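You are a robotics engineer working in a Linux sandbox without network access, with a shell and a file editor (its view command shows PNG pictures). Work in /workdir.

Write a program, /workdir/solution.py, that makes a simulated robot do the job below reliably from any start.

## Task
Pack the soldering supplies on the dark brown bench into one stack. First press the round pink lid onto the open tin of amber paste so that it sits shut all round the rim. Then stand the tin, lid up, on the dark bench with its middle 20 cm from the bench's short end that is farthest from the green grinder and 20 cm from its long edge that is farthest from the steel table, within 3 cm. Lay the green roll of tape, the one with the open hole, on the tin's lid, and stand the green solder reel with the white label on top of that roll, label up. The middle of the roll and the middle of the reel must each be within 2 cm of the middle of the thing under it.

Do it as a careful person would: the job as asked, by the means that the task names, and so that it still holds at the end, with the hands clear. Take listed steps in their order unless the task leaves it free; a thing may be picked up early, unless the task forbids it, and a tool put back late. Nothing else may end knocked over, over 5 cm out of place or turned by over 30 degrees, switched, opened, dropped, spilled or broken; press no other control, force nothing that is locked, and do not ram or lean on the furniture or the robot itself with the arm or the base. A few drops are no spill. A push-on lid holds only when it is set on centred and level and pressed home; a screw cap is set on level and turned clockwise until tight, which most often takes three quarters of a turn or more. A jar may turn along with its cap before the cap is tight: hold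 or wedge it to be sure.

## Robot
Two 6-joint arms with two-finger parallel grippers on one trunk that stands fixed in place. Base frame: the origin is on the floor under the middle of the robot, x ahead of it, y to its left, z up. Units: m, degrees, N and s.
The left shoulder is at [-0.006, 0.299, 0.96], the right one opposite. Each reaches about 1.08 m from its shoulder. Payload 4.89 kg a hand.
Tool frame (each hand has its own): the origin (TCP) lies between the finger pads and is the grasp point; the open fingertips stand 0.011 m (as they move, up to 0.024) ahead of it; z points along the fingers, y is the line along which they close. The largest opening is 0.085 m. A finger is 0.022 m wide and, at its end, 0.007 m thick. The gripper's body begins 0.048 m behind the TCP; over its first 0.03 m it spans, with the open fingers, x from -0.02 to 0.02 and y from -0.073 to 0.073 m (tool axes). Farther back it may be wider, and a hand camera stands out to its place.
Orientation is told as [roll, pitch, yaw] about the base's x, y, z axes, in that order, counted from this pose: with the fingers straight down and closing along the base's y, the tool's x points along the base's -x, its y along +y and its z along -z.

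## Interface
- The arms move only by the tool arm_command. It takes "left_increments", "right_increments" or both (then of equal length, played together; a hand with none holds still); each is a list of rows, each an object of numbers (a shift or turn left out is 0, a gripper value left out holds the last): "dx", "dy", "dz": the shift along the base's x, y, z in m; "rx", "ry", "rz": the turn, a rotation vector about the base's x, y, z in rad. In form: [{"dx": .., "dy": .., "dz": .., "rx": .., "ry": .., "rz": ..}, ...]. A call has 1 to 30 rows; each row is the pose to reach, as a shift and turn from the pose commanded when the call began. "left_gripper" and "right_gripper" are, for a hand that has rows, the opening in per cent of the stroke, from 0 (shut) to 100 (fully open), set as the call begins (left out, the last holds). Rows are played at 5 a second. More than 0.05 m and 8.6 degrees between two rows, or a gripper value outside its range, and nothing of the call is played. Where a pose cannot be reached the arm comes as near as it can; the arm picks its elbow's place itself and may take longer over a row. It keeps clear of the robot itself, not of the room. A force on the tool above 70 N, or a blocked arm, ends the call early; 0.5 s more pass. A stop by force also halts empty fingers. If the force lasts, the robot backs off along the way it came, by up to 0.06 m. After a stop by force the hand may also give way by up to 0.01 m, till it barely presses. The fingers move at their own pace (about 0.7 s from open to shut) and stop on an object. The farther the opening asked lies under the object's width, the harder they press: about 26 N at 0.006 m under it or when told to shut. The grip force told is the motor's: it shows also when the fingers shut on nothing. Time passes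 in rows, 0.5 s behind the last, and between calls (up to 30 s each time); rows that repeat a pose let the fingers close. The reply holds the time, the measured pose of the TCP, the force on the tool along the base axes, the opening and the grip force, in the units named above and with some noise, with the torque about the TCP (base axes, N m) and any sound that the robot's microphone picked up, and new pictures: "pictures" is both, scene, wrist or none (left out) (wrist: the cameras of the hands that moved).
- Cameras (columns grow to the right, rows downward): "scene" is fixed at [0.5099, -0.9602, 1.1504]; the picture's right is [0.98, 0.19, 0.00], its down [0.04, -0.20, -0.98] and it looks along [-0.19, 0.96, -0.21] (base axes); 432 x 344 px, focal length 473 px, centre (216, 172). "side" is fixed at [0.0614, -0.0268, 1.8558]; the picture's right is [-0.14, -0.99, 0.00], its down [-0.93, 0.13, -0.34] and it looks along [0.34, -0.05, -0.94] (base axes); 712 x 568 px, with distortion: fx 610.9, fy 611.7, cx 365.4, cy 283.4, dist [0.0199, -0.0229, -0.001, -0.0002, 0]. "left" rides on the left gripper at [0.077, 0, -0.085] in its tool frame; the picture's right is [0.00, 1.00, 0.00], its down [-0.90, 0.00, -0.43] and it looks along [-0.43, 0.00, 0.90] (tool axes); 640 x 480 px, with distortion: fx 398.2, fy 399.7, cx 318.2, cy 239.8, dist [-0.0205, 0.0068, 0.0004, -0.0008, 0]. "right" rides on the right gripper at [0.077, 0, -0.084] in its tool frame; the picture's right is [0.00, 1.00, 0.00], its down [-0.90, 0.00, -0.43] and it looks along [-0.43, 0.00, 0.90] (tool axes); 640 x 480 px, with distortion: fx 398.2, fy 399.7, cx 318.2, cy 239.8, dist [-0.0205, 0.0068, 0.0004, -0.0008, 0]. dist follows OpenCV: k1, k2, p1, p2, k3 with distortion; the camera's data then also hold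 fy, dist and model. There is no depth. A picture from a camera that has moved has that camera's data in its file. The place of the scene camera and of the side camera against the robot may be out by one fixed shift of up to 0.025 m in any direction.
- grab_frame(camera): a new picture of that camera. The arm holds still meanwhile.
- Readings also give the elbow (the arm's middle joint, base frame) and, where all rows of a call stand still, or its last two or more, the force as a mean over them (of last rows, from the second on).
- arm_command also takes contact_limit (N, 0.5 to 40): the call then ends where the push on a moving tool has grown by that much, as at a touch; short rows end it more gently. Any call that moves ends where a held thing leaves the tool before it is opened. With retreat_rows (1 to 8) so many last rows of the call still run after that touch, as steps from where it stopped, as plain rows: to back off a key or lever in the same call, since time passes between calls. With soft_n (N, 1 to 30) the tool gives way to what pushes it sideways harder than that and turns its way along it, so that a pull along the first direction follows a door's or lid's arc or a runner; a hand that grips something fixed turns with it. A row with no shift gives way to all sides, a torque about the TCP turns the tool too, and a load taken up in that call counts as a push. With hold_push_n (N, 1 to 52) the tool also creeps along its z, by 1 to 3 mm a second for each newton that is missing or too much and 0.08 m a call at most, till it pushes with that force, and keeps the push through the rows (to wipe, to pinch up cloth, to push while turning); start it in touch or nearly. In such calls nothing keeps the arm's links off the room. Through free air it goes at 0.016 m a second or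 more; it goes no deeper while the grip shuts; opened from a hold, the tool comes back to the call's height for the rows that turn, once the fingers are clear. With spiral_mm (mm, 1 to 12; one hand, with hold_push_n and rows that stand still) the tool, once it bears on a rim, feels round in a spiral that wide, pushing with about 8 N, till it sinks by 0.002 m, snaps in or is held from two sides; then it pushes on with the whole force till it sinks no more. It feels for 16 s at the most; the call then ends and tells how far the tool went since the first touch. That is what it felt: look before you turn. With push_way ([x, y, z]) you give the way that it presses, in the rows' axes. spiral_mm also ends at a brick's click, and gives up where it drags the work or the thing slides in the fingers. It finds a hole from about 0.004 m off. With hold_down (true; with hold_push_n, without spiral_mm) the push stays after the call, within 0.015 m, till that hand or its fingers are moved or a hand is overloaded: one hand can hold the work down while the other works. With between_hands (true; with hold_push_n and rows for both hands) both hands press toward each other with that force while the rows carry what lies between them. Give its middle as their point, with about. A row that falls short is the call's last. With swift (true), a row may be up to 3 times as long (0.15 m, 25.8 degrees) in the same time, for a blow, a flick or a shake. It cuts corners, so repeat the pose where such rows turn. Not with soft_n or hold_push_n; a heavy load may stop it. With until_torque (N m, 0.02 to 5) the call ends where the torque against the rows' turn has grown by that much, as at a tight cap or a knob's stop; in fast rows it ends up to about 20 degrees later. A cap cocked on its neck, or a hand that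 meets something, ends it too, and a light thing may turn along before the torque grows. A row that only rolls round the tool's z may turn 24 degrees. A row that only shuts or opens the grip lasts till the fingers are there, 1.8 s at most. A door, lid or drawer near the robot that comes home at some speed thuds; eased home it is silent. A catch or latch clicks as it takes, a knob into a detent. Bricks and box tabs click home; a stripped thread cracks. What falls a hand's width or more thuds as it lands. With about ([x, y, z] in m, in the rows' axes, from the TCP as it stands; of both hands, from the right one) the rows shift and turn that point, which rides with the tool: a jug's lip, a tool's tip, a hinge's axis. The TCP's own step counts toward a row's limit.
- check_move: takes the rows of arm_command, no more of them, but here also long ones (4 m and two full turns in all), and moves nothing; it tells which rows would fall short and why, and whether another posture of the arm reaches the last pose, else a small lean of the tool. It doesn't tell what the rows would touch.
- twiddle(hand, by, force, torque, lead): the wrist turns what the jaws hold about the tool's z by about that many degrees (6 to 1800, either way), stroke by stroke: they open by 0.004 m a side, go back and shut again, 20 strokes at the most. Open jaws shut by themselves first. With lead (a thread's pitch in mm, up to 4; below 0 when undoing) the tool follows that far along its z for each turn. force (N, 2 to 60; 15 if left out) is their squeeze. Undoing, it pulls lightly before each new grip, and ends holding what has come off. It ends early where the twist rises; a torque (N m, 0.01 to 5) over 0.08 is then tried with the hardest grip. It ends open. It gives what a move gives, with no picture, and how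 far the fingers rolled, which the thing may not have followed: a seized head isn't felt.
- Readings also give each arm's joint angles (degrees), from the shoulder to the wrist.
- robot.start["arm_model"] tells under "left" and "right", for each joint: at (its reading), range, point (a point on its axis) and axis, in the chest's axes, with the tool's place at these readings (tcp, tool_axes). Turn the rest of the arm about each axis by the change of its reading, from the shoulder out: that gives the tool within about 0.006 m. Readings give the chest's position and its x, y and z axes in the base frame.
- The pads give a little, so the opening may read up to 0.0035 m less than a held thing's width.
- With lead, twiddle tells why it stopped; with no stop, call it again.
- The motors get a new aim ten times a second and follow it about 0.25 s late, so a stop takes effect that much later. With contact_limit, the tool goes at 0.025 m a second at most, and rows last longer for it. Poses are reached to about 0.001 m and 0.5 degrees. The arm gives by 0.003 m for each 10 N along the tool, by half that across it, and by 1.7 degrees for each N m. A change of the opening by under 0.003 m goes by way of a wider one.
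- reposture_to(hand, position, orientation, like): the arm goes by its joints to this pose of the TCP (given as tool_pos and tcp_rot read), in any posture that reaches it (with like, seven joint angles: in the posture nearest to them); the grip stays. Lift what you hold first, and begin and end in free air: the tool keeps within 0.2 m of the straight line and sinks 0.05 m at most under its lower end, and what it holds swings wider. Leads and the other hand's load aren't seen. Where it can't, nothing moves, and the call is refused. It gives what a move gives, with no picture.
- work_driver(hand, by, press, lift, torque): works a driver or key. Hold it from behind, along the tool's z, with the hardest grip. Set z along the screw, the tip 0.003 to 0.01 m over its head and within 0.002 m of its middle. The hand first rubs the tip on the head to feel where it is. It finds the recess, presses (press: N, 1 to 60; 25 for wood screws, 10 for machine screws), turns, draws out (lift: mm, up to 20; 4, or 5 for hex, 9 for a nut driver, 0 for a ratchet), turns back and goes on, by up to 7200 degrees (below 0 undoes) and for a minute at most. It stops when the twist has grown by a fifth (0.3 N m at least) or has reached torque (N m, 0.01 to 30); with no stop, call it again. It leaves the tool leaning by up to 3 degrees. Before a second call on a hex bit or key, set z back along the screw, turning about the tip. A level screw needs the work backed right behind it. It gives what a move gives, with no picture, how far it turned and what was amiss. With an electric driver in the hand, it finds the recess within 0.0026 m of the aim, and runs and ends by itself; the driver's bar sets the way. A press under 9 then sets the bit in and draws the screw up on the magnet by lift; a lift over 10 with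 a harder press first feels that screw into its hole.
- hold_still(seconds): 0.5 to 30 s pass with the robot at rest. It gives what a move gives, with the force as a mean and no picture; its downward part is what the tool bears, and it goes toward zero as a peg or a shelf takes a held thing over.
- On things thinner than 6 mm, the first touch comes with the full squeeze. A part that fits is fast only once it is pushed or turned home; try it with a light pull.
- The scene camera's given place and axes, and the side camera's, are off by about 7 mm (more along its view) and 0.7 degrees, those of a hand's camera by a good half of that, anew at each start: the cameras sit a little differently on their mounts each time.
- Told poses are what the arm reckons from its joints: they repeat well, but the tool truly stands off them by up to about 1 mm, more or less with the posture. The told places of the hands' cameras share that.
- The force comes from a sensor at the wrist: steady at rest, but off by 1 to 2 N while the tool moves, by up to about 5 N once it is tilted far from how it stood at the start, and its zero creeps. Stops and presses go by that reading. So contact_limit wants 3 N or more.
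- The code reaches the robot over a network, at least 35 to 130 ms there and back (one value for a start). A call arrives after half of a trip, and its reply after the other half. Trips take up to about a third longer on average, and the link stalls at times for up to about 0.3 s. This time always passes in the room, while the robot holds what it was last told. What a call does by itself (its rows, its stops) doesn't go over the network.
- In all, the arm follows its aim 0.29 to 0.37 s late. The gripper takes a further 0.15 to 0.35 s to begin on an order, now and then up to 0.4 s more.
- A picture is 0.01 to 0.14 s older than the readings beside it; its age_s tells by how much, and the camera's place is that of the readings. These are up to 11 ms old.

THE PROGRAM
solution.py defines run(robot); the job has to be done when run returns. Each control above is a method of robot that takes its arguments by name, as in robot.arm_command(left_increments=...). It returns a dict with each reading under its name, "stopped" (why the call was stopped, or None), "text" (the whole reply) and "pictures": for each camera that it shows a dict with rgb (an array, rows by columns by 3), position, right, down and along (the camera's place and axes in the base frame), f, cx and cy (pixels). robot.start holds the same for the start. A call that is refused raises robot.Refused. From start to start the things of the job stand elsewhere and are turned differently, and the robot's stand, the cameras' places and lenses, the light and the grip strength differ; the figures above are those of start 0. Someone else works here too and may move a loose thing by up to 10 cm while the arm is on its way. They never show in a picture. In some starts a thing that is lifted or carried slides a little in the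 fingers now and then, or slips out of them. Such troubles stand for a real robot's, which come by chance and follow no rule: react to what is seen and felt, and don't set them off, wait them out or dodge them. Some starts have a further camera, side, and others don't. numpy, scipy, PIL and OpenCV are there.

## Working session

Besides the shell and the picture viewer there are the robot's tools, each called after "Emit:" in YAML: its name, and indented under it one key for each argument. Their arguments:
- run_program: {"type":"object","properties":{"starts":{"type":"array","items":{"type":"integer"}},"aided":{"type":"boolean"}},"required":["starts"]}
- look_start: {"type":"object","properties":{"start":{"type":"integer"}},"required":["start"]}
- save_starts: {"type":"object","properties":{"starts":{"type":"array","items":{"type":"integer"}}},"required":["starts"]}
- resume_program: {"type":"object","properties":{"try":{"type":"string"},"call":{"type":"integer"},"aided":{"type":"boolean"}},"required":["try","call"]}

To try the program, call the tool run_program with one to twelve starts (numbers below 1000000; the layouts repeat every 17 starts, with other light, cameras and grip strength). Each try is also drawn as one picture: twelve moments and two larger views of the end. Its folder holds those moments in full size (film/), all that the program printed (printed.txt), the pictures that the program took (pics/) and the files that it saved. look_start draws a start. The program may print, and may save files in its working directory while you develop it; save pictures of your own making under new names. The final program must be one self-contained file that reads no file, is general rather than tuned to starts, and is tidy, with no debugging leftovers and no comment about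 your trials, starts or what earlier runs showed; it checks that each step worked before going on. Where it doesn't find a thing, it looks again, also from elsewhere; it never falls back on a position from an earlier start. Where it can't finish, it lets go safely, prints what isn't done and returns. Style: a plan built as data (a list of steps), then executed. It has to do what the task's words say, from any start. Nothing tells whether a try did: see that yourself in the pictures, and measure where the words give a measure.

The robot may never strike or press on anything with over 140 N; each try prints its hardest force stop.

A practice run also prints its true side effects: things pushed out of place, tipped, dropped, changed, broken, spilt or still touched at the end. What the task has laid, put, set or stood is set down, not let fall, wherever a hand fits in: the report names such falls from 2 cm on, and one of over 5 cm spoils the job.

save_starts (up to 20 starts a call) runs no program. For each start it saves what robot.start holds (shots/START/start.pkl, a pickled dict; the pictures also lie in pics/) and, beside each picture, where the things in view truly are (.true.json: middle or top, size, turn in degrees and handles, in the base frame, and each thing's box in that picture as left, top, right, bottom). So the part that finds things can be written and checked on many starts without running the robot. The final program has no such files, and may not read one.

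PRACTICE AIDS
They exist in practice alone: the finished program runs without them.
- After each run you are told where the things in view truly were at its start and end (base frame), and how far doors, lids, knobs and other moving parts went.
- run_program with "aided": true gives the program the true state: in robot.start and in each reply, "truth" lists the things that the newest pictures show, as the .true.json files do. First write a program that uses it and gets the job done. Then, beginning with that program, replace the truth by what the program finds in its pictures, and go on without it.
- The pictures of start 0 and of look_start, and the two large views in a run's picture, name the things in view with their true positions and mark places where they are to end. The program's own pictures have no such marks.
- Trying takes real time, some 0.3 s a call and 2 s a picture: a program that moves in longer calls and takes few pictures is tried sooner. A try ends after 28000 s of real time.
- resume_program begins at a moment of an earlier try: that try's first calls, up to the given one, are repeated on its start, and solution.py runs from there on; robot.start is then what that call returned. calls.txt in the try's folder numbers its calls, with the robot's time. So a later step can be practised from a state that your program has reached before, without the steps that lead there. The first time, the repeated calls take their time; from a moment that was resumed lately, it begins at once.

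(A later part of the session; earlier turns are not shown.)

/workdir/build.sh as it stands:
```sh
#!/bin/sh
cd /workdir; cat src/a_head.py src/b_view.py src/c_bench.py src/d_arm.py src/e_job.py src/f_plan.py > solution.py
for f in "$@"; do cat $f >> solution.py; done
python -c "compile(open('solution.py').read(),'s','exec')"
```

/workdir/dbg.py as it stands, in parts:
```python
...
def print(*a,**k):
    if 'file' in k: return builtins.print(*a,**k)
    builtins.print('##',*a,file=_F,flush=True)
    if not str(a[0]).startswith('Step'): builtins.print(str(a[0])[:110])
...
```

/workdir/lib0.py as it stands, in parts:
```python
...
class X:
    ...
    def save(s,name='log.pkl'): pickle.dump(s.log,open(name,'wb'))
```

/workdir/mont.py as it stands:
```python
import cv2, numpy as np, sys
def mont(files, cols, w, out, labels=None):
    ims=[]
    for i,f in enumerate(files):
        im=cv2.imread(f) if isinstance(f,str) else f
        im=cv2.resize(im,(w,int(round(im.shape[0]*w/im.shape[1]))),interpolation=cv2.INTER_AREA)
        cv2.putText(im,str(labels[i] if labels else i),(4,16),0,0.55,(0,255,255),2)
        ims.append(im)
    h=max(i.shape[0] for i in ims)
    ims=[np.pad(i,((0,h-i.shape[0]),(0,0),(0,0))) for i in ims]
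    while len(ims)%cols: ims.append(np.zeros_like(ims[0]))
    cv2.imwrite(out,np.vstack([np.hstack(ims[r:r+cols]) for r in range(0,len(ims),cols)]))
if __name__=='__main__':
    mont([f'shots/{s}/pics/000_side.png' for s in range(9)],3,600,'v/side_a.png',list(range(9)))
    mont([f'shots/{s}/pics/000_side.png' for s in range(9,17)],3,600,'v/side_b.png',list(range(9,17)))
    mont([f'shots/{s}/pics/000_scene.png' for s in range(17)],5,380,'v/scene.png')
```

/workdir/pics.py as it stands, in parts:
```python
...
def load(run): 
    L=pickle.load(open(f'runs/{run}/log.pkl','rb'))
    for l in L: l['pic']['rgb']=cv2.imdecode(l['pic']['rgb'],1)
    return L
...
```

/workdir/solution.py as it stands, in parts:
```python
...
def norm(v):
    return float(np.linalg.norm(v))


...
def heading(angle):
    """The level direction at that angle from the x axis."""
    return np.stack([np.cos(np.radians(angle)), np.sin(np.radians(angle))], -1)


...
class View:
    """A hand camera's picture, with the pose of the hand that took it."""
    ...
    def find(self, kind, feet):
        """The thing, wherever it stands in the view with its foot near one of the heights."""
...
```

Emit:
run_program:
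  starts: [131,132,133,134,135,136,137,138,139]

```text
start 131: the program ran to its end; ended at 504 s after 414 calls; force stops 0; side effects: none; picture: runs/028_start131/film.png
truly, at the start (base frame, m): flux tin middle [0.429, -0.154, 0.85], turned 166.0 degrees; side bench top [0.4, -0.02, 0.84], turned 90.0 degrees; insulating tape middle [0.42, -0.279, 0.849], turned -101.0 degrees; flux tin lid middle [0.3, -0.025, 0.842], turned 90.0 degrees; solder reel middle [0.422, 0.172, 0.856], turned 90.0 degrees; power supply cord middle [0.587, 0.227, 0.852]; power supply plug middle [0.67, -0.15, 0.88], turned -180.0 degrees; tape measure middle [0.3, 0.155, 0.873], turned 90.0 degrees; soldering station plug middle [0.81, -0.15, 0.88], turned 180.0 degrees
truly, at the end (base frame, m): flux tin middle [0.398, -0.152, 0.85], turned 165.0 degrees; side bench top [0.4, -0.02, 0.84], turned 90.0 degrees; insulating tape middle [0.398, -0.153, 0.873], turned -170.0 degrees; flux tin lid middle [0.398, -0.152, 0.862], turned -150.0 degrees; solder reel middle [0.391, -0.162, 0.899], turned -122.0 degrees
Step: press the lid onto the tin
Step: stand the tin on its spot
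Step: lay the tape on the lid
Step: stand the reel on the tape
Setback: the reel slipped out of the fingers
Step: stand the reel on the tape
Setback: the reel is not where it was
Step: stand the reel on the tape
Setback: the reel is not where it was
Step: stand the reel on the tape
Setback: the reel is not where it was
Step: stand the reel on the tape
Setback: the reel is not where it was
Step: stand the reel on the tape
Setback: the reel is not where it was
Step: stand the reel on the tape
Setback: the reel slipped out of the fingers
Step: stand the reel on the tape
Setback: the reel slipped out of the fingers
Step: stand the reel on the tape
Setback: the reel is not between the fingers
Step: stand the reel on the tape
The stack is done.

start 132: the program ran to its end; ended at 257 s after 209 calls; force stops 0; side effects: none; picture: runs/028_start132/film.png
truly, at the start (base frame, m): flux tin middle [0.434, -0.172, 0.85], turned 95.0 degrees; side bench top [0.45, 0.03, 0.84], turned 90.0 degrees; insulating tape middle [0.544, -0.175, 0.849], turned -115.0 degrees; flux tin lid middle [0.35, 0.015, 0.842], turned 90.0 degrees; solder reel middle [0.436, 0.165, 0.856], turned 90.0 degrees; power supply cord middle [0.637, 0.277, 0.852]; power supply plug middle [0.72, -0.1, 0.88], turned -180.0 degrees; tape measure middle [0.35, 0.195, 0.873], turned 90.0 degrees; soldering station cord middle [0.852, 0.428, 0.854]; soldering station plug middle [0.86, -0.1, 0.88], turned -180.0 degrees
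truly, at the end (base frame, m): flux tin middle [0.452, -0.098, 0.85], turned -4.0 degrees; side bench top [0.45, 0.03, 0.84], turned 90.0 degrees; insulating tape middle [0.452, -0.098, 0.873], turned -144.0 degrees; flux tin lid middle [0.452, -0.098, 0.862], turned 80.0 degrees; solder reel middle [0.444, -0.107, 0.899], turned -130.0 degrees
Step: press the lid onto the tin
Step: stand the tin on its spot
Step: lay the tape on the lid
Step: stand the reel on the tape
The stack is done.

start 133: the program ran to its end; ended at 266 s after 210 calls; force stops 0; side effects: none; picture: runs/028_start133/film.png
truly, at the start (base frame, m): flux tin middle [0.646, -0.071, 0.85], turned 17.0 degrees; side bench top [0.6, 0.08, 0.84], turned 90.0 degrees; insulating tape middle [0.512, -0.172, 0.849], turned -137.0 degrees; flux tin lid middle [0.5, 0.044, 0.842], turned 90.0 degrees; solder reel middle [0.638, 0.183, 0.856], turned 90.0 degrees; tape measure middle [0.5, 0.224, 0.873], turned 90.0 degrees; power supply plug middle [0.87, -0.05, 0.88], turned -180.0 degrees; power supply cord middle [0.787, 0.327, 0.852]
truly, at the end (base frame, m): flux tin middle [0.601, -0.049, 0.85], turned 7.0 degrees; side bench top [0.6, 0.08, 0.84], turned 90.0 degrees; insulating tape middle [0.602, -0.049, 0.873], turned 113.0 degrees; flux tin lid middle [0.601, -0.049, 0.862], turned -160.0 degrees; solder reel middle [0.595, -0.059, 0.899], turned -120.0 degrees
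Step: press the lid onto the tin
Step: stand the tin on its spot
Step: lay the tape on the lid
Step: stand the reel on the tape
The stack is done.

start 134: the program ran to its end; ended at 311 s after 242 calls; force stops 0; side effects: none; picture: runs/028_start134/film.png
truly, at the start (base frame, m): flux tin middle [0.459, 0.031, 0.85], turned 168.0 degrees; side bench top [0.45, 0.03, 0.84], turned 90.0 degrees; insulating tape middle [0.304, -0.143, 0.849], turned 42.0 degrees; flux tin lid middle [0.3, 0.18, 0.842], turned 90.0 degrees; solder reel middle [0.385, 0.148, 0.856], turned 90.0 degrees; power supply cord middle [0.637, 0.277, 0.852]; power supply plug middle [0.72, -0.1, 0.88], turned -180.0 degrees; soldering station cord middle [0.852, 0.428, 0.854]; tape measure middle [0.3, 0.36, 0.873], turned 90.0 degrees; soldering station plug middle [0.86, -0.1, 0.88], turned 180.0 degrees; clear sign lead middle [0.734, 0.721, 0.853]
truly, at the end (base frame, m): flux tin middle [0.452, -0.1, 0.85], turned -117.0 degrees; side bench top [0.45, 0.03, 0.84], turned 90.0 degrees; insulating tape middle [0.452, -0.1, 0.873], turned -78.0 degrees; flux tin lid middle [0.452, -0.1, 0.862], turned -75.0 degrees; solder reel middle [0.445, -0.089, 0.899], turned 127.0 degrees
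Step: press the lid onto the tin
Step: stand the tin on its spot
Step: lay the tape on the lid
Step: stand the reel on the tape
Setback: the reel slipped out of the fingers
Step: stand the reel on the tape
The stack is done.

start 135: the program ran to its end; ended at 275 s after 206 calls; force stops 0; side effects: none; picture: runs/028_start135/film.png
truly, at the start (base frame, m): flux tin middle [0.294, -0.139, 0.85], turned 167.0 degrees; side bench top [0.4, -0.02, 0.84], turned 90.0 degrees; insulating tape middle [0.453, 0.052, 0.849], turned -99.0 degrees; flux tin lid middle [0.3, 0.164, 0.842], turned 90.0 degrees; solder reel middle [0.404, 0.166, 0.856], turned 90.0 degrees; power supply plug middle [0.67, -0.15, 0.88], turned -180.0 degrees; power supply cord middle [0.587, 0.227, 0.852]; soldering station plug middle [0.81, -0.15, 0.88], turned 180.0 degrees; tape measure middle [0.3, 0.344, 0.873], turned 90.0 degrees; grinder plug middle [0.95, -0.15, 0.88], turned -180.0 degrees; soldering station cord middle [0.802, 0.378, 0.854]
truly, at the end (base frame, m): flux tin middle [0.401, -0.151, 0.85], turned -73.0 degrees; side bench top [0.4, -0.02, 0.84], turned 90.0 degrees; insulating tape middle [0.399, -0.151, 0.873], turned -39.0 degrees; flux tin lid middle [0.401, -0.151, 0.862], turned -110.0 degrees; solder reel middle [0.393, -0.162, 0.899], turned -115.0 degrees
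Step: press the lid onto the tin
Step: stand the tin on its spot
Step: lay the tape on the lid
Step: stand the reel on the tape
The stack is done.

start 136: the program ran to its end; ended at 294 s after 232 calls; force stops 0; side effects: none; picture: runs/028_start136/film.png
truly, at the start (base frame, m): flux tin middle [0.423, -0.229, 0.85], turned 147.0 degrees; side bench top [0.4, -0.02, 0.84], turned 90.0 degrees; insulating tape middle [0.262, -0.266, 0.849], turned 57.0 degrees; flux tin lid middle [0.3, -0.03, 0.842], turned 90.0 degrees; solder reel middle [0.443, 0.195, 0.856], turned 90.0 degrees; power supply cord middle [0.587, 0.227, 0.852]; tape measure middle [0.3, 0.15, 0.873], turned 90.0 degrees; power supply plug middle [0.67, -0.15, 0.88], turned -180.0 degrees; soldering station plug middle [0.81, -0.15, 0.88], turned 180.0 degrees; soldering station cord middle [0.802, 0.378, 0.854]
truly, at the end (base frame, m): flux tin middle [0.399, -0.149, 0.85], turned 77.0 degrees; side bench top [0.4, -0.02, 0.84], turned 90.0 degrees; insulating tape middle [0.4, -0.149, 0.873], turned -60.0 degrees; flux tin lid middle [0.399, -0.149, 0.862], turned 110.0 degrees; solder reel middle [0.392, -0.16, 0.899], turned -125.0 degrees
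Step: press the lid onto the tin
Step: stand the tin on its spot
Step: lay the tape on the lid
Setback: the tape is not between the fingers
Step: lay the tape on the lid
Step: stand the reel on the tape
The stack is done.

start 137: the program ran to its end; ended at 274 s after 207 calls; force stops 0; side effects: none; picture: runs/028_start137/film.png
truly, at the start (base frame, m): flux tin middle [0.509, -0.321, 0.85], turned 73.0 degrees; side bench top [0.4, -0.07, 0.84], turned 90.0 degrees; insulating tape middle [0.382, -0.323, 0.849], turned 175.0 degrees; flux tin lid middle [0.3, -0.105, 0.842], turned 90.0 degrees; solder reel middle [0.468, 0.129, 0.856], turned 90.0 degrees; power supply cord middle [0.587, 0.177, 0.852]; power supply plug middle [0.67, -0.2, 0.88], turned -180.0 degrees; tape measure middle [0.3, 0.075, 0.873], turned 90.0 degrees; soldering station plug middle [0.81, -0.2, 0.88], turned -180.0 degrees
truly, at the end (base frame, m): flux tin middle [0.399, -0.199, 0.85], turned 38.0 degrees; side bench top [0.4, -0.07, 0.84], turned 90.0 degrees; insulating tape middle [0.399, -0.198, 0.873], turned 90.0 degrees; flux tin lid middle [0.399, -0.199, 0.862], turned 165.0 degrees; solder reel middle [0.391, -0.207, 0.899], turned -130.0 degrees
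Step: press the lid onto the tin
Step: stand the tin on its spot
Step: lay the tape on the lid
Step: stand the reel on the tape
The stack is done.

start 138: the program ran to its end; ended at 524 s after 518 calls; force stops 0; side effects: none; picture: runs/028_start138/film.png
truly, at the start (base frame, m): flux tin middle [0.568, -0.196, 0.85], turned -144.0 degrees; side bench top [0.45, -0.02, 0.84], turned 90.0 degrees; insulating tape middle [0.349, -0.071, 0.849], turned 166.0 degrees; flux tin lid middle [0.35, 0.037, 0.842], turned 90.0 degrees; solder reel middle [0.426, 0.092, 0.856], turned 90.0 degrees; power supply plug middle [0.72, -0.15, 0.88], turned -180.0 degrees; power supply cord middle [0.637, 0.227, 0.852]; tape measure middle [0.35, 0.217, 0.873], turned 90.0 degrees; soldering station plug middle [0.86, -0.15, 0.88], turned -180.0 degrees
truly, at the end (base frame, m): flux tin middle [0.529, -0.054, 0.85], turned -157.0 degrees; side bench top [0.45, -0.02, 0.84], turned 90.0 degrees; insulating tape middle [0.349, -0.071, 0.849], turned 166.0 degrees; flux tin lid middle [0.529, -0.054, 0.862], turned -126.0 degrees; solder reel middle [0.426, 0.092, 0.856], turned 90.0 degrees
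Step: press the lid onto the tin
Setback: the lid slipped out of the fingers
Step: press the lid onto the tin
Step: stand the tin on its spot
Setback: the right arm was stopped: stopped in row 7 (right hand): the force on the tool changed by as much as was asked; the commanded pose now lies on the row's line, as far along as the tool got
Step: press the lid onto the tin
Setback: the open tin was not found upright
Step: press the lid onto the tin
Setback: the open tin was not found upright
Step: press the lid onto the tin
Setback: the open tin was not found upright
Step: press the lid onto the tin
Setback: the open tin was not found upright
Step: press the lid onto the tin
Setback: the open tin was not found upright
Step: press the lid onto the tin
Setback: the open tin was not found upright
Step: press the lid onto the tin
Setback: the open tin was not found upright
Step: press the lid onto the tin
Setback: the open tin was not found upright
Not done: press the lid onto the tin
Not done: stand the tin on its spot
Not done: lay the tape on the lid
Not done: stand the reel on the tape

start 139: the program ran to its end; ended at 291 s after 229 calls; force stops 0; side effects: none; picture: runs/028_start139/film.png
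truly, at the start (base frame, m): flux tin middle [0.399, 0.019, 0.85], turned 96.0 degrees; side bench top [0.4, -0.02, 0.84], turned 90.0 degrees; insulating tape middle [0.255, -0.031, 0.849], turned -14.0 degrees; flux tin lid middle [0.3, 0.087, 0.842], turned 90.0 degrees; solder reel middle [0.448, 0.208, 0.856], turned 90.0 degrees; power supply plug middle [0.67, -0.15, 0.88], turned -180.0 degrees; power supply cord middle [0.587, 0.227, 0.852]; soldering station plug middle [0.81, -0.15, 0.88], turned 180.0 degrees; soldering station cord middle [0.802, 0.378, 0.854]; tape measure middle [0.3, 0.267, 0.873], turned 90.0 degrees; grinder plug middle [0.95, -0.15, 0.88], turned -180.0 degrees
truly, at the end (base frame, m): flux tin middle [0.401, -0.15, 0.85], turned 171.0 degrees; side bench top [0.4, -0.02, 0.84], turned 90.0 degrees; insulating tape middle [0.402, -0.15, 0.873], turned 111.0 degrees; flux tin lid middle [0.401, -0.15, 0.862], turned -80.0 degrees; solder reel middle [0.395, -0.16, 0.899], turned -125.0 degrees
Step: press the lid onto the tin
Step: stand the tin on its spot
Step: lay the tape on the lid
Setback: the fingers met something on the way down to the tape
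Step: lay the tape on the lid
Step: stand the reel on the tape
The stack is done.
```

View /workdir/runs/028_start138/film.png

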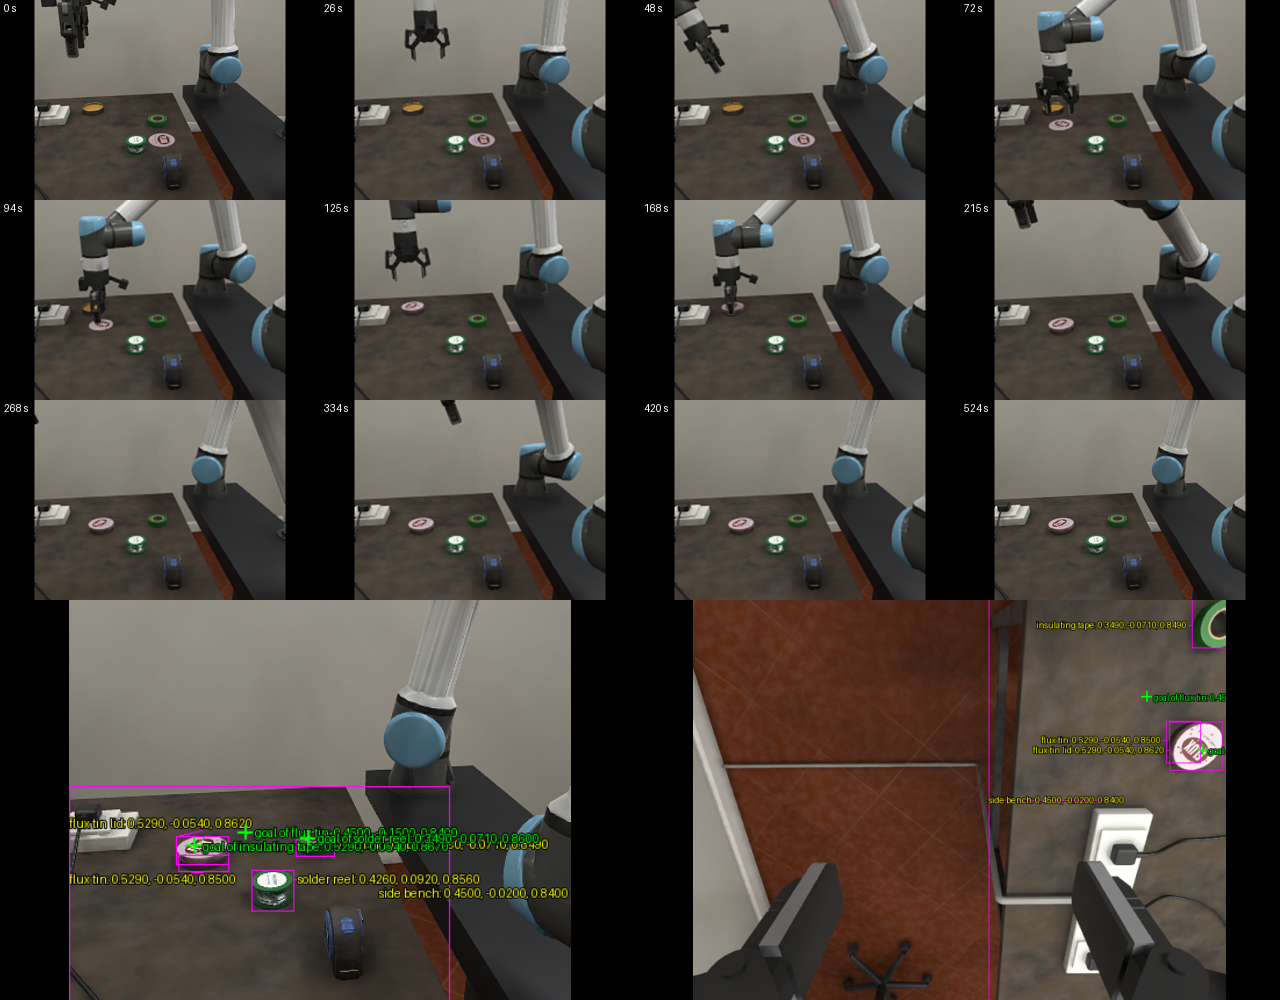

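```bash
cd /workdir && ls runs/028_start138/pics | head -90 | tr '\n' ' '; cat pics.py; sed -n 1,5p runs/028_start138/calls.txt; grep -n grab runs/028_start138/calls.txt | head -45 | tr '\n' ';'
```

```text
000_left.json 000_left.png 000_right.json 000_right.png 000_scene.json 000_scene.png 000_side.json 000_side.png 004_right.json 004_right.png 010_right.json 010_right.png 018_right.json 018_right.png 023_right.json 023_right.png 031_right.json 031_right.png 034_right.json 034_right.png 038_right.json 038_right.png 041_right.json 041_right.png 045_right.json 045_right.png 048_right.json 048_right.png 052_right.json 052_right.png 055_right.json 055_right.png 059_right.json 059_right.png 064_right.json 064_right.png 073_right.json 073_right.png 091_right.json 091_right.png 095_right.json 095_right.png 100_right.json 100_right.png 109_right.json 109_right.png 116_right.json 116_right.png 120_right.json 120_right.png 130_right.json 130_right.png 143_right.json 143_right.png 150_right.json 150_right.png 155_right.json 155_right.png 162_right.json 162_right.png 168_right.json 168_right.png 184_right.json 184_right.png 188_right.json 188_right.png 193_right.json 193_right.png 200_right.json 200_right.png 206_right.json 206_right.png 210_left.json 210_left.png 216_left.json 216_left.png 223_left.json 223_left.png 228_left.json 228_left.png 233_right.json 233_right.png 236_right.json 236_right.png 241_right.json 241_right.png 249_right.json 249_right.png 254_right.json 254_right.png import pickle,sys,cv2,numpy as np
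from mont import mont
def load(run): 
    L=pickle.load(open(f'runs/{run}/log.pkl','rb'))
    for l in L: l['pic']['rgb']=cv2.imdecode(l['pic']['rgb'],1)
    return L
if __name__=='__main__':
    ims=[];lab=[]
    for a in sys.argv[2:]:
        run,idx=a.split(':'); L=load(run)
        for i in idx.split(','): ims.append(L[int(i)]['pic']['rgb'][...,::-1].copy()); lab.append(f'{run[4:]}:{i}')
    c=int(sys.argv[1]); mont(ims,c,min(640,1800//c),'v/p.png',lab)
1 2.6 s arm_command
2 2.7 s check_move
3 4.6 s arm_command
4 4.7 s grab_frame
5 5.7 s check_move
4:4 4.7 s grab_frame;9:9 7.7 s grab_frame;16:16 12.0 s grab_frame;21:21 15.5 s grab_frame;28:28 19.6 s grab_frame;31:31 22.6 s grab_frame;34:34 26.1 s grab_frame;37:37 27.9 s grab_frame;40:40 31.4 s grab_frame;43:43 35.4 s grab_frame;46:46 37.1 s grab_frame;49:49 41.1 s grab_frame;52:52 44.5 s grab_frame;56:56 50.5 s grab_frame;63:63 62.1 s grab_frame;78:78 80.3 s grab_frame;81:81 83.3 s grab_frame;85:85 88.3 s grab_frame;92:92 100.5 s grab_frame;98:98 110.6 s grab_frame;102:102 116.3 s grab_frame;110:110 128.7 s grab_frame;120:120 149.4 s grab_frame;127:127 152.8 s grab_frame;131:131 157.5 s grab_frame;137:137 167.7 s grab_frame;143:143 175.4 s grab_frame;157:157 201.3 s grab_frame;160:160 205.4 s grab_frame;165:165 209.0 s grab_frame;172:172 213.5 s grab_frame;177:177 216.7 s grab_frame;181:181 223.4 s grab_frame;186:186 227.1 s grab_frame;193:193 231.4 s grab_frame;198:198 234.5 s grab_frame;202:202 242.1 s grab_frame;205:205 245.9 s grab_frame;210:210 249.5 s grab_frame;217:217 254.1 s grab_frame;222:222 257.0 s grab_frame;226:226 263.5 s grab_frame;231:231 267.0 s grab_frame;238:238 271.2 s grab_frame;243:243 274.3 s grab_frame;
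```

```bash
cd /workdir && python - <<'E'
import cv2,json
from mont import mont
ids=['130','150','155','162','168','184']
ims=[cv2.imread(f'runs/028_start138/pics/{i}_right.png') for i in ids]
mont(ims,3,600,'v/p.png',ids)
for i in ids: print(i,json.load(open(f'runs/028_start138/pics/{i}_right.json'))['position'])
E
sed -n 127,160p runs/028_start138/calls.txt | grep -v check_move | tr '\n' ';'
```

```text
130 [0.5651, -0.1964, 1.1194]
150 [0.5619, -0.197, 1.1194]
155 [0.4912, -0.1967, 1.0472]
162 [0.4906, -0.196, 0.9457]
168 [0.446, -0.1492, 0.9863]
184 [0.4453, -0.1488, 1.1194]
127 152.8 s grab_frame;128 155.4 s arm_command;130 157.4 s arm_command;131 157.5 s grab_frame;133 160.0 s arm_command;134 163.1 s arm_command;135 165.1 s arm_command;136 167.6 s arm_command;137 167.7 s grab_frame;138 169.8 s arm_command;139 171.3 s arm_command;142 175.3 s arm_command;143 175.4 s grab_frame;145 179.0 s arm_command;146 181.3 s arm_command;148 185.4 s arm_command;149 192.2 s arm_command;150 193.4 s arm_command;151 194.8 s arm_command;152 196.5 s arm_command;153 198.3 s arm_command;154 199.6 s arm_command;156 201.3 s arm_command;157 201.3 s grab_frame;159 205.3 s arm_command;160 205.4 s grab_frame;
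```

View /workdir/v/p.png

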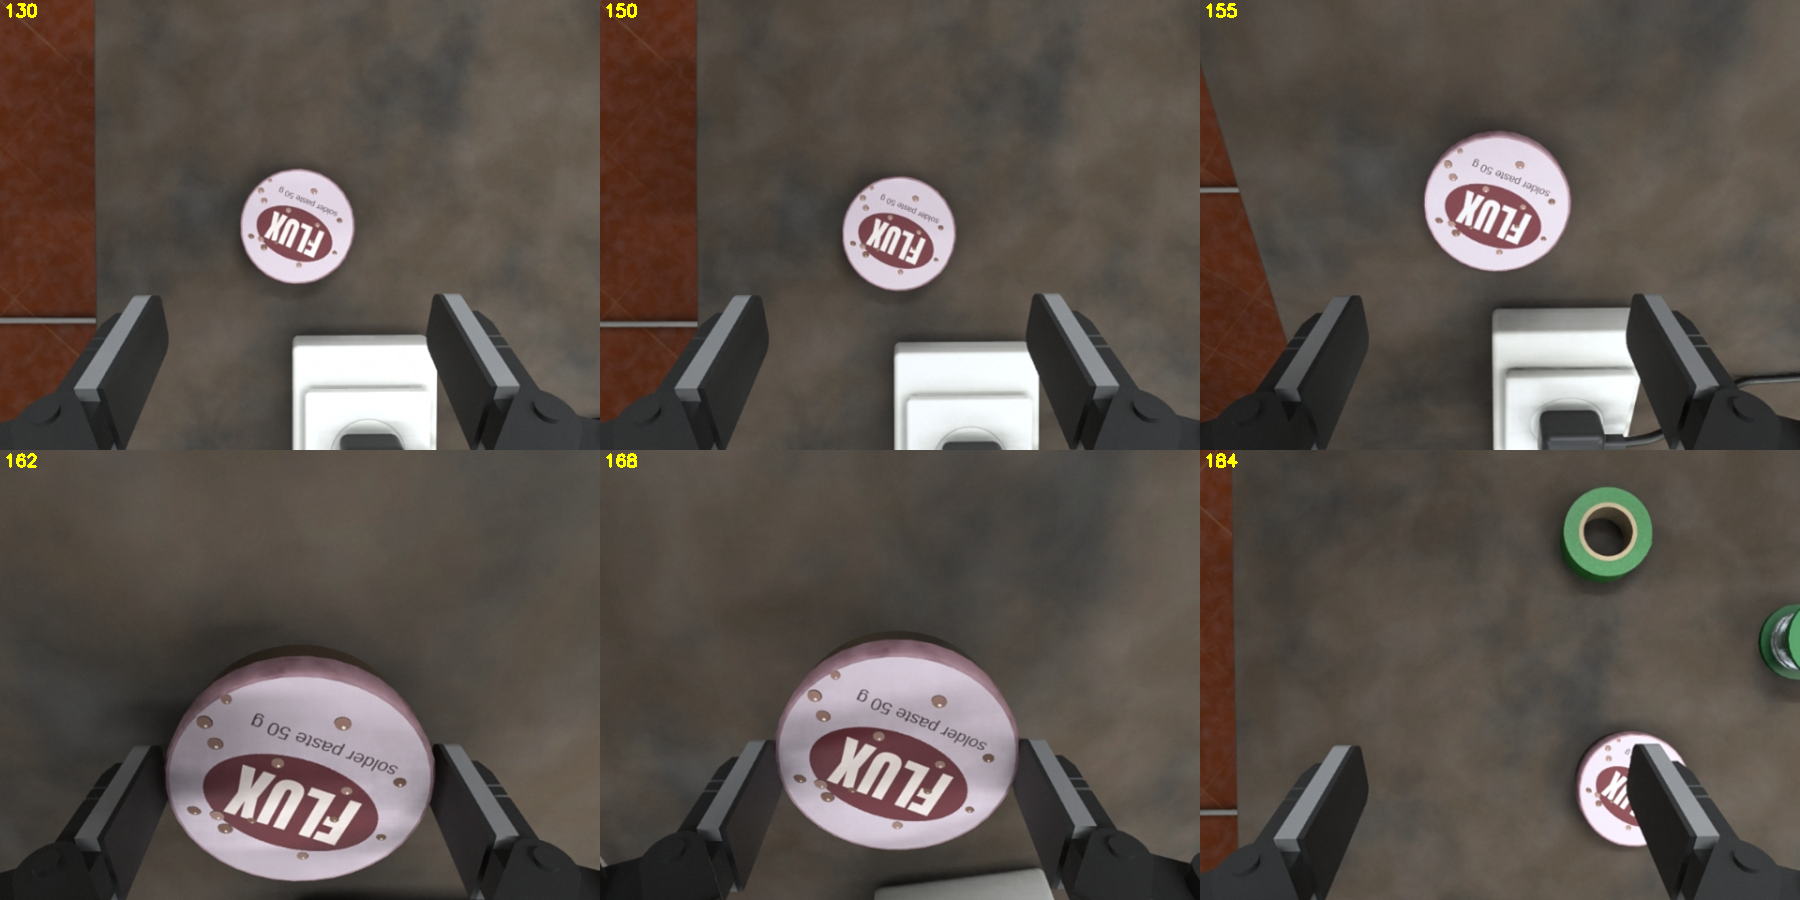

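```bash
cd /workdir && cat > /tmp/tail.py <<'E'


def run(robot):
    r=robot.grab_frame(camera='right')
    print(r['right_tool_pos'],r['right_grip_width'],r['right_finger_force'],[(t['name'],t['centre'],t['tilt'],t['foot_top_z']) for t in r['truth'] if 'flux' in t['name']])
E
./build.sh /tmp/tail.py; ls runs/028_start131/pics | grep png | tr '\n' ' '
```

```text
000_left.png 000_right.png 000_scene.png 000_side.png 005_right.png 010_right.png 018_right.png 023_right.png 031_right.png 035_right.png 038_right.png 042_right.png 045_right.png 049_right.png 052_right.png 056_right.png 059_right.png 064_right.png 073_right.png 081_right.png 086_right.png 096_right.png 109_right.png 116_right.png 121_right.png 128_right.png 135_right.png 140_right.png 149_right.png 157_right.png 160_right.png 164_right.png 172_right.png 179_right.png 183_right.png 193_right.png 201_right.png 204_right.png 208_right.png 215_right.png 228_right.png 235_right.png 238_right.png 243_right.png 247_right.png 254_right.png 257_right.png 262_right.png 266_right.png 273_right.png 277_right.png 281_right.png 285_right.png 293_right.png 296_right.png 300_right.png 305_right.png 312_right.png 315_right.png 319_right.png 324_right.png 331_right.png 334_right.png 338_right.png 345_right.png 357_right.png 364_right.png 367_right.png 371_right.png 378_right.png 389_right.png 397_right.png 400_right.png 404_right.png 410_right.png 417_right.png 424_right.png 427_right.png 431_right.png 438_right.png 444_right.png 448_right.png 458_right.png 
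```

Emit:
resume_program:
  try: "028_start138"
  call: 146
  aided: true

```text
start 138: the program crashed; ended at 181 s after 1 calls; force stops 0; side effects: flux tin/cap is still touched; picture: runs/029_start138/film.png
truly, at the start (base frame, m): flux tin middle [0.568, -0.196, 0.85], turned -144.0 degrees; side bench top [0.45, -0.02, 0.84], turned 90.0 degrees; insulating tape middle [0.349, -0.071, 0.849], turned 166.0 degrees; flux tin lid middle [0.35, 0.037, 0.842], turned 90.0 degrees; solder reel middle [0.426, 0.092, 0.856], turned 90.0 degrees; power supply plug middle [0.72, -0.15, 0.88], turned -180.0 degrees; power supply cord middle [0.637, 0.227, 0.852]; tape measure middle [0.35, 0.217, 0.873], turned 90.0 degrees; soldering station plug middle [0.86, -0.15, 0.88], turned -180.0 degrees
truly, at the end (base frame, m): flux tin middle [0.448, -0.152, 0.855], turned -157.0 degrees; side bench top [0.45, -0.02, 0.84], turned 90.0 degrees; insulating tape middle [0.349, -0.071, 0.849], turned 166.0 degrees; flux tin lid middle [0.449, -0.151, 0.867], turned -126.0 degrees; solder reel middle [0.426, 0.092, 0.856], turned 90.0 degrees; power supply plug middle [0.72, -0.15, 0.88], turned -180.0 degrees; tape measure middle [0.35, 0.217, 0.873], turned 90.0 degrees; soldering station plug middle [0.86, -0.15, 0.88], turned -180.0 degrees; power supply cord middle [0.637, 0.227, 0.852]
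Traceback (most recent call last):
  File "solution.py", line 1257, in run
    print(r['right_tool_pos'],r['right_grip_width'],r['right_finger_force'],[(t['name'],t['centre'],t['tilt'],t['foot_top_z']) for t in r['truth'] if 'flux' in t['name']])
          ~^^^^^^^^^^^^^^^^^^
KeyError: 'right_tool_pos'
```

View /workdir/runs/028_start131/film.png

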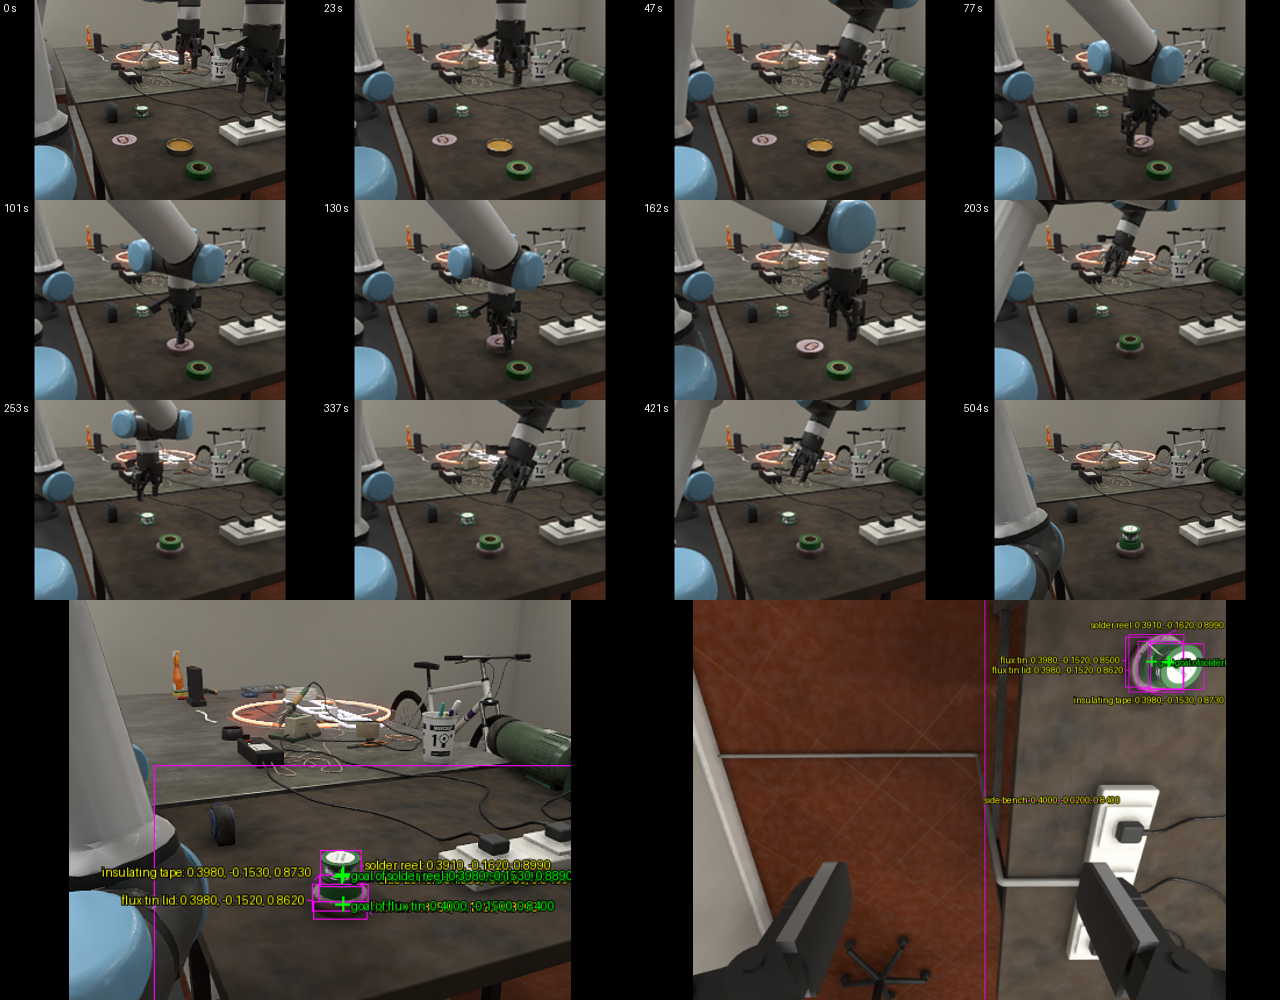

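```bash
cd /workdir && cat > /tmp/tail.py <<'E'


def run(robot):
    print(robot.start['right_tool_pos'],robot.start['right_grip_width'],robot.start['right_finger_force'],robot.start['right_force'])
    r=robot.grab_frame(camera='right')
    print([(t['name'],t['centre'],t['tilt'],t['foot_top_z']) for t in r['truth'] if 'flux' in t['name']])
E
./build.sh /tmp/tail.py; python - <<'E'
import cv2,json
from mont import mont
ids=['238','243','247','254','257','262']
ims=[cv2.imread(f'runs/028_start131/pics/{i}_right.png') for i in ids]
mont(ims,3,600,'v/p.png',ids)
print(open('runs/028_start131/pics/238_right.json').read())
E
```

```text
{"position": [0.3965, -0.1525, 1.1198], "right": [-0.0015, 1.0, 0.0012], "down": [0.9999, 0.0015, 0.0101], "along": [0.0101, 0.0012, -1.0], "f": 398.2, "cx": 318.2, "cy": 239.8, "fy": 399.7, "dist": [-0.0205, 0.0068, 0.0004, -0.0008, 0], "model": "radial", "age_s": 0.028}
```

Emit:
resume_program:
  try: "028_start138"
  call: 146
  aided: true

```text
start 138: the program ran to its end; ended at 181 s after 1 calls; force stops 0; side effects: flux tin/cap is still touched; picture: runs/030_start138/film.png
truly, at the start (base frame, m): flux tin middle [0.568, -0.196, 0.85], turned -144.0 degrees; side bench top [0.45, -0.02, 0.84], turned 90.0 degrees; insulating tape middle [0.349, -0.071, 0.849], turned 166.0 degrees; flux tin lid middle [0.35, 0.037, 0.842], turned 90.0 degrees; solder reel middle [0.426, 0.092, 0.856], turned 90.0 degrees; power supply plug middle [0.72, -0.15, 0.88], turned -180.0 degrees; power supply cord middle [0.637, 0.227, 0.852]; tape measure middle [0.35, 0.217, 0.873], turned 90.0 degrees; soldering station plug middle [0.86, -0.15, 0.88], turned -180.0 degrees
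truly, at the end (base frame, m): flux tin middle [0.448, -0.152, 0.855], turned -157.0 degrees; side bench top [0.45, -0.02, 0.84], turned 90.0 degrees; insulating tape middle [0.349, -0.071, 0.849], turned 166.0 degrees; flux tin lid middle [0.449, -0.151, 0.867], turned -126.0 degrees; solder reel middle [0.426, 0.092, 0.856], turned 90.0 degrees; power supply plug middle [0.72, -0.15, 0.88], turned -180.0 degrees; tape measure middle [0.35, 0.217, 0.873], turned 90.0 degrees; soldering station plug middle [0.86, -0.15, 0.88], turned -180.0 degrees; power supply cord middle [0.637, 0.227, 0.852]
[0.4499, -0.1497, 0.8777] 0.0788 18.0 [-0.2, 0.2, -0.8]
[('flux tin', [0.448, -0.152, 0.855], 7, [0.839, 0.871]), ('flux tin lid', [0.449, -0.151, 0.867], 7, [0.859, 0.875])]
```

View /workdir/v/p.png

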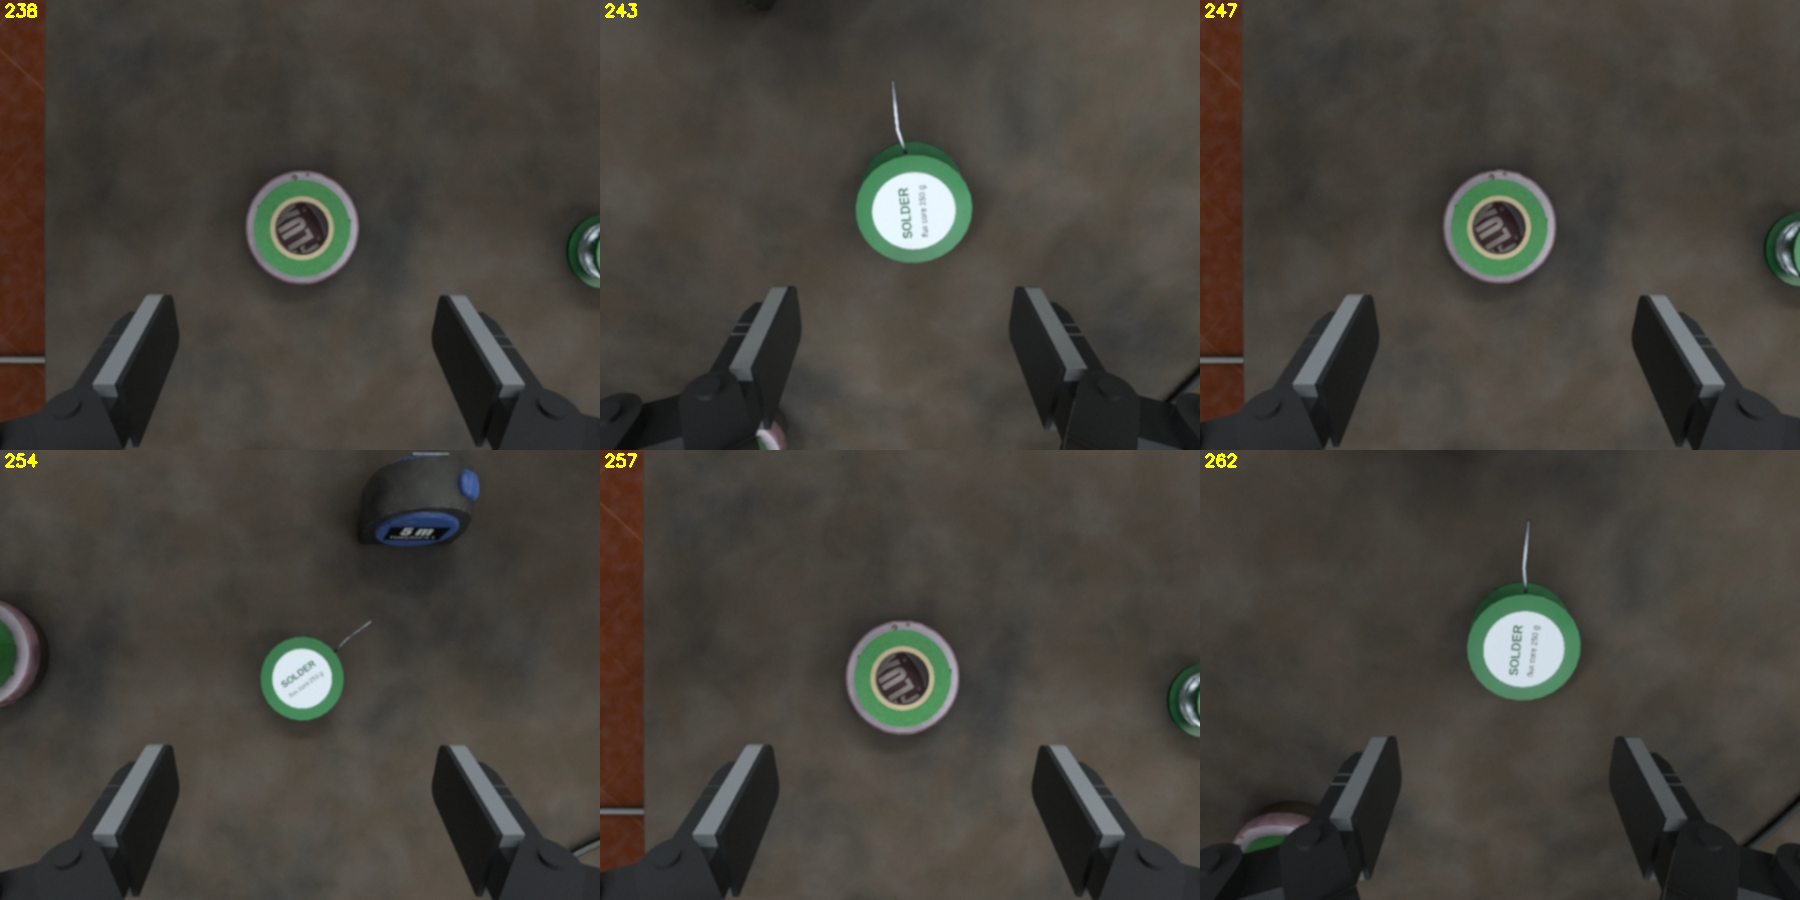

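```bash
cd /workdir && ./build.sh && cat > replay.py <<'E'
import json,sys,cv2,numpy as np,importlib
from scipy.spatial.transform import Rotation as R
import solution as S
def load(run,i,hand='right',opening=0.085,z=0.84):
    p=json.load(open(f'runs/{run}/pics/{i}_{hand}.json')); p['rgb']=cv2.imread(f'runs/{run}/pics/{i}_{hand}.png')[...,::-1]
    cam=np.column_stack([p['right'],p['down'],p['along']])
    ct=np.column_stack([[0,1,0],[-0.9026,0,-0.4305],[-0.4305,0,0.9026]])
    axes=R.from_matrix(cam@ct.T).as_matrix(); p['position']=np.array(p['position'])
    pose=np.r_[p['position']-axes@[0.077,0,-0.084],R.from_matrix(axes@S.HAND_DOWN).as_euler('xyz',degrees=True)]
    v=S.View(p,pose,opening,z); return S.View(p,pose,opening,z,v.told_mount)
if __name__=='__main__':
    for i in sys.argv[2].split(','):
        v=load(sys.argv[1],i)
        f={k.name:v.find(k,0.84+np.array([0,0.024,0.043])) for k in (S.SHUT_TIN,S.TAPE,S.REEL)}
        print(i,{k:((d.top*1000).round(1).tolist(),round(d.tilt),len(d.pixels)) for k,d in f.items() if d})
E
python replay.py 028_start131 235,238,243,247,254,257,262,273,277,281,293,296,300,331,334,338
```

```text
235 {'tape': ([400.4, -150.0, 880.2], 0, 59), 'reel': ([418.4, 80.3, 869.6], 0, 120)}
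238 {'tape': ([400.9, -150.2, 880.2], 0, 120)}
243 {'reel': ([419.5, 77.3, 869.2], 0, 120)}
247 {'tape': ([401.0, -150.5, 880.2], 0, 120)}
254 {'reel': ([418.2, 80.7, 869.8], 0, 120)}
257 {'tape': ([400.8, -150.5, 880.0], 0, 120), 'reel': ([417.0, 65.4, 858.2], 0, 42)}
262 {'reel': ([419.5, 77.7, 869.4], 0, 120)}
273 {'reel': ([418.2, 80.7, 869.6], 0, 120)}
277 {'tape': ([401.1, -150.2, 880.2], 0, 120)}
281 {'reel': ([419.5, 77.3, 869.2], 0, 120)}
293 {'reel': ([418.0, 80.6, 869.7], 0, 120)}
296 {'tape': ([400.9, -150.3, 880.3], 0, 120)}
300 {'reel': ([419.6, 77.5, 869.2], 0, 120)}
331 {'reel': ([418.1, 80.7, 869.7], 0, 120)}
334 {'tape': ([401.1, -150.2, 880.0], 0, 120)}
338 {'reel': ([419.6, 77.9, 869.6], 0, 120)}
```

```bash
cd /workdir && cat > t17.py <<'E'
import glob,pickle,cv2,numpy as np,sys
from multiprocessing import Pool
import solution as S
N={'open tin':'flux tin','lid':'flux tin lid','tape':'insulating tape','reel':'solder reel'}
def one(f):
    cv2.setNumThreads(1); out=[]
    try: L=pickle.load(open(f,'rb'))
    except Exception: return out
    for i,l in enumerate(L):
        if l.get('mount') is None or not l['truth'] or l['pose'][2]<0.95 or l['opening']<0.066: continue
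        p=dict(l['pic']); p['rgb']=cv2.imdecode(p['rgb'],1)
        v=S.View(p,l['pose'],l['opening'],l['z'],l['mount'])
        for k in (S.TIN,S.LID,S.TAPE,S.REEL):
            t=l['truth'].get(N[k.name])
            d=v.find(k,0.84+np.array([0,0.024,0.043]))
            if not t or not d or t.get('tilt',0)>3: continue
            c=np.r_[t['centre'][:2],t['foot_top_z'][1]]
            if k is S.REEL: c[:2]-=0.016*S.heading(t['yaw'])
            out.append((len(d.pixels),S.norm(d.xy-v.pos[:2])/(v.pos[2]-d.top[2]),S.norm(d.top-v.pos),S.norm(d.top-c)*1000))
    return out
if __name__=='__main__':
    fs=sorted(glob.glob('runs/01[569]_*/log.pkl')+glob.glob('runs/02[06]_*/log.pkl'))
    with Pool() as p: r=np.array(sum(p.map(one,fs),[]))
    np.save('v/sight.npy',r)
    for lo,hi in ((0,50),(50,60),(60,72),(72,90),(90,121)):
        for a,b in ((0,.3),(.3,.5),(.5,.7),(.7,3)):
            e=r[(r[:,0]>=lo)&(r[:,0]<hi)&(r[:,1]>=a)&(r[:,1]<b)&(r[:,2]<0.45),3]
            if len(e): print((lo,hi),(a,b),len(e),np.percentile(e,[50,90,100]).round(1))
E
nproc; timeout 560 python t17.py
```

```text
2
```

```bash
cd /workdir && sed -i "s/fs=sorted(.*/fs=sorted(glob.glob('runs\/016_*\/log.pkl')+glob.glob('runs\/020_*\/log.pkl'))/; s/with Pool() as p: r=np.array(sum(p.map(one,fs),\[\]))/r=np.array(sum(map(one,fs),[]))/" t17.py && (OMP_NUM_THREADS=1 OPENBLAS_NUM_THREADS=1 timeout 1500 python t17.py > v/t17.txt 2>&1; cat v/t17.txt)
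```

```text
(0, 50) (0, 0.3) 1 [0.9 0.9 0.9]
(0, 50) (0.5, 0.7) 12 [1.1 2.6 2.6]
(0, 50) (0.7, 3) 23 [ 1.6  5.  24.9]
(50, 60) (0.3, 0.5) 1 [0.7 0.7 0.7]
(50, 60) (0.5, 0.7) 9 [1.4 2.5 3.3]
(50, 60) (0.7, 3) 10 [1.2 1.9 2.9]
(60, 72) (0.5, 0.7) 10 [1.5 2.  2.3]
(60, 72) (0.7, 3) 13 [1.3 3.2 6. ]
(72, 90) (0, 0.3) 2 [4.3 4.6 4.6]
(72, 90) (0.3, 0.5) 10 [1.9 2.5 2.8]
(72, 90) (0.5, 0.7) 15 [1.3 2.9 3.5]
(72, 90) (0.7, 3) 17 [1.4 2.1 2.9]
(90, 121) (0, 0.3) 268 [1.  2.2 5.4]
(90, 121) (0.3, 0.5) 164 [1.1 2.  4.7]
(90, 121) (0.5, 0.7) 61 [1.  2.2 3.3]
(90, 121) (0.7, 3) 35 [1.3 2.4 5.6]
```

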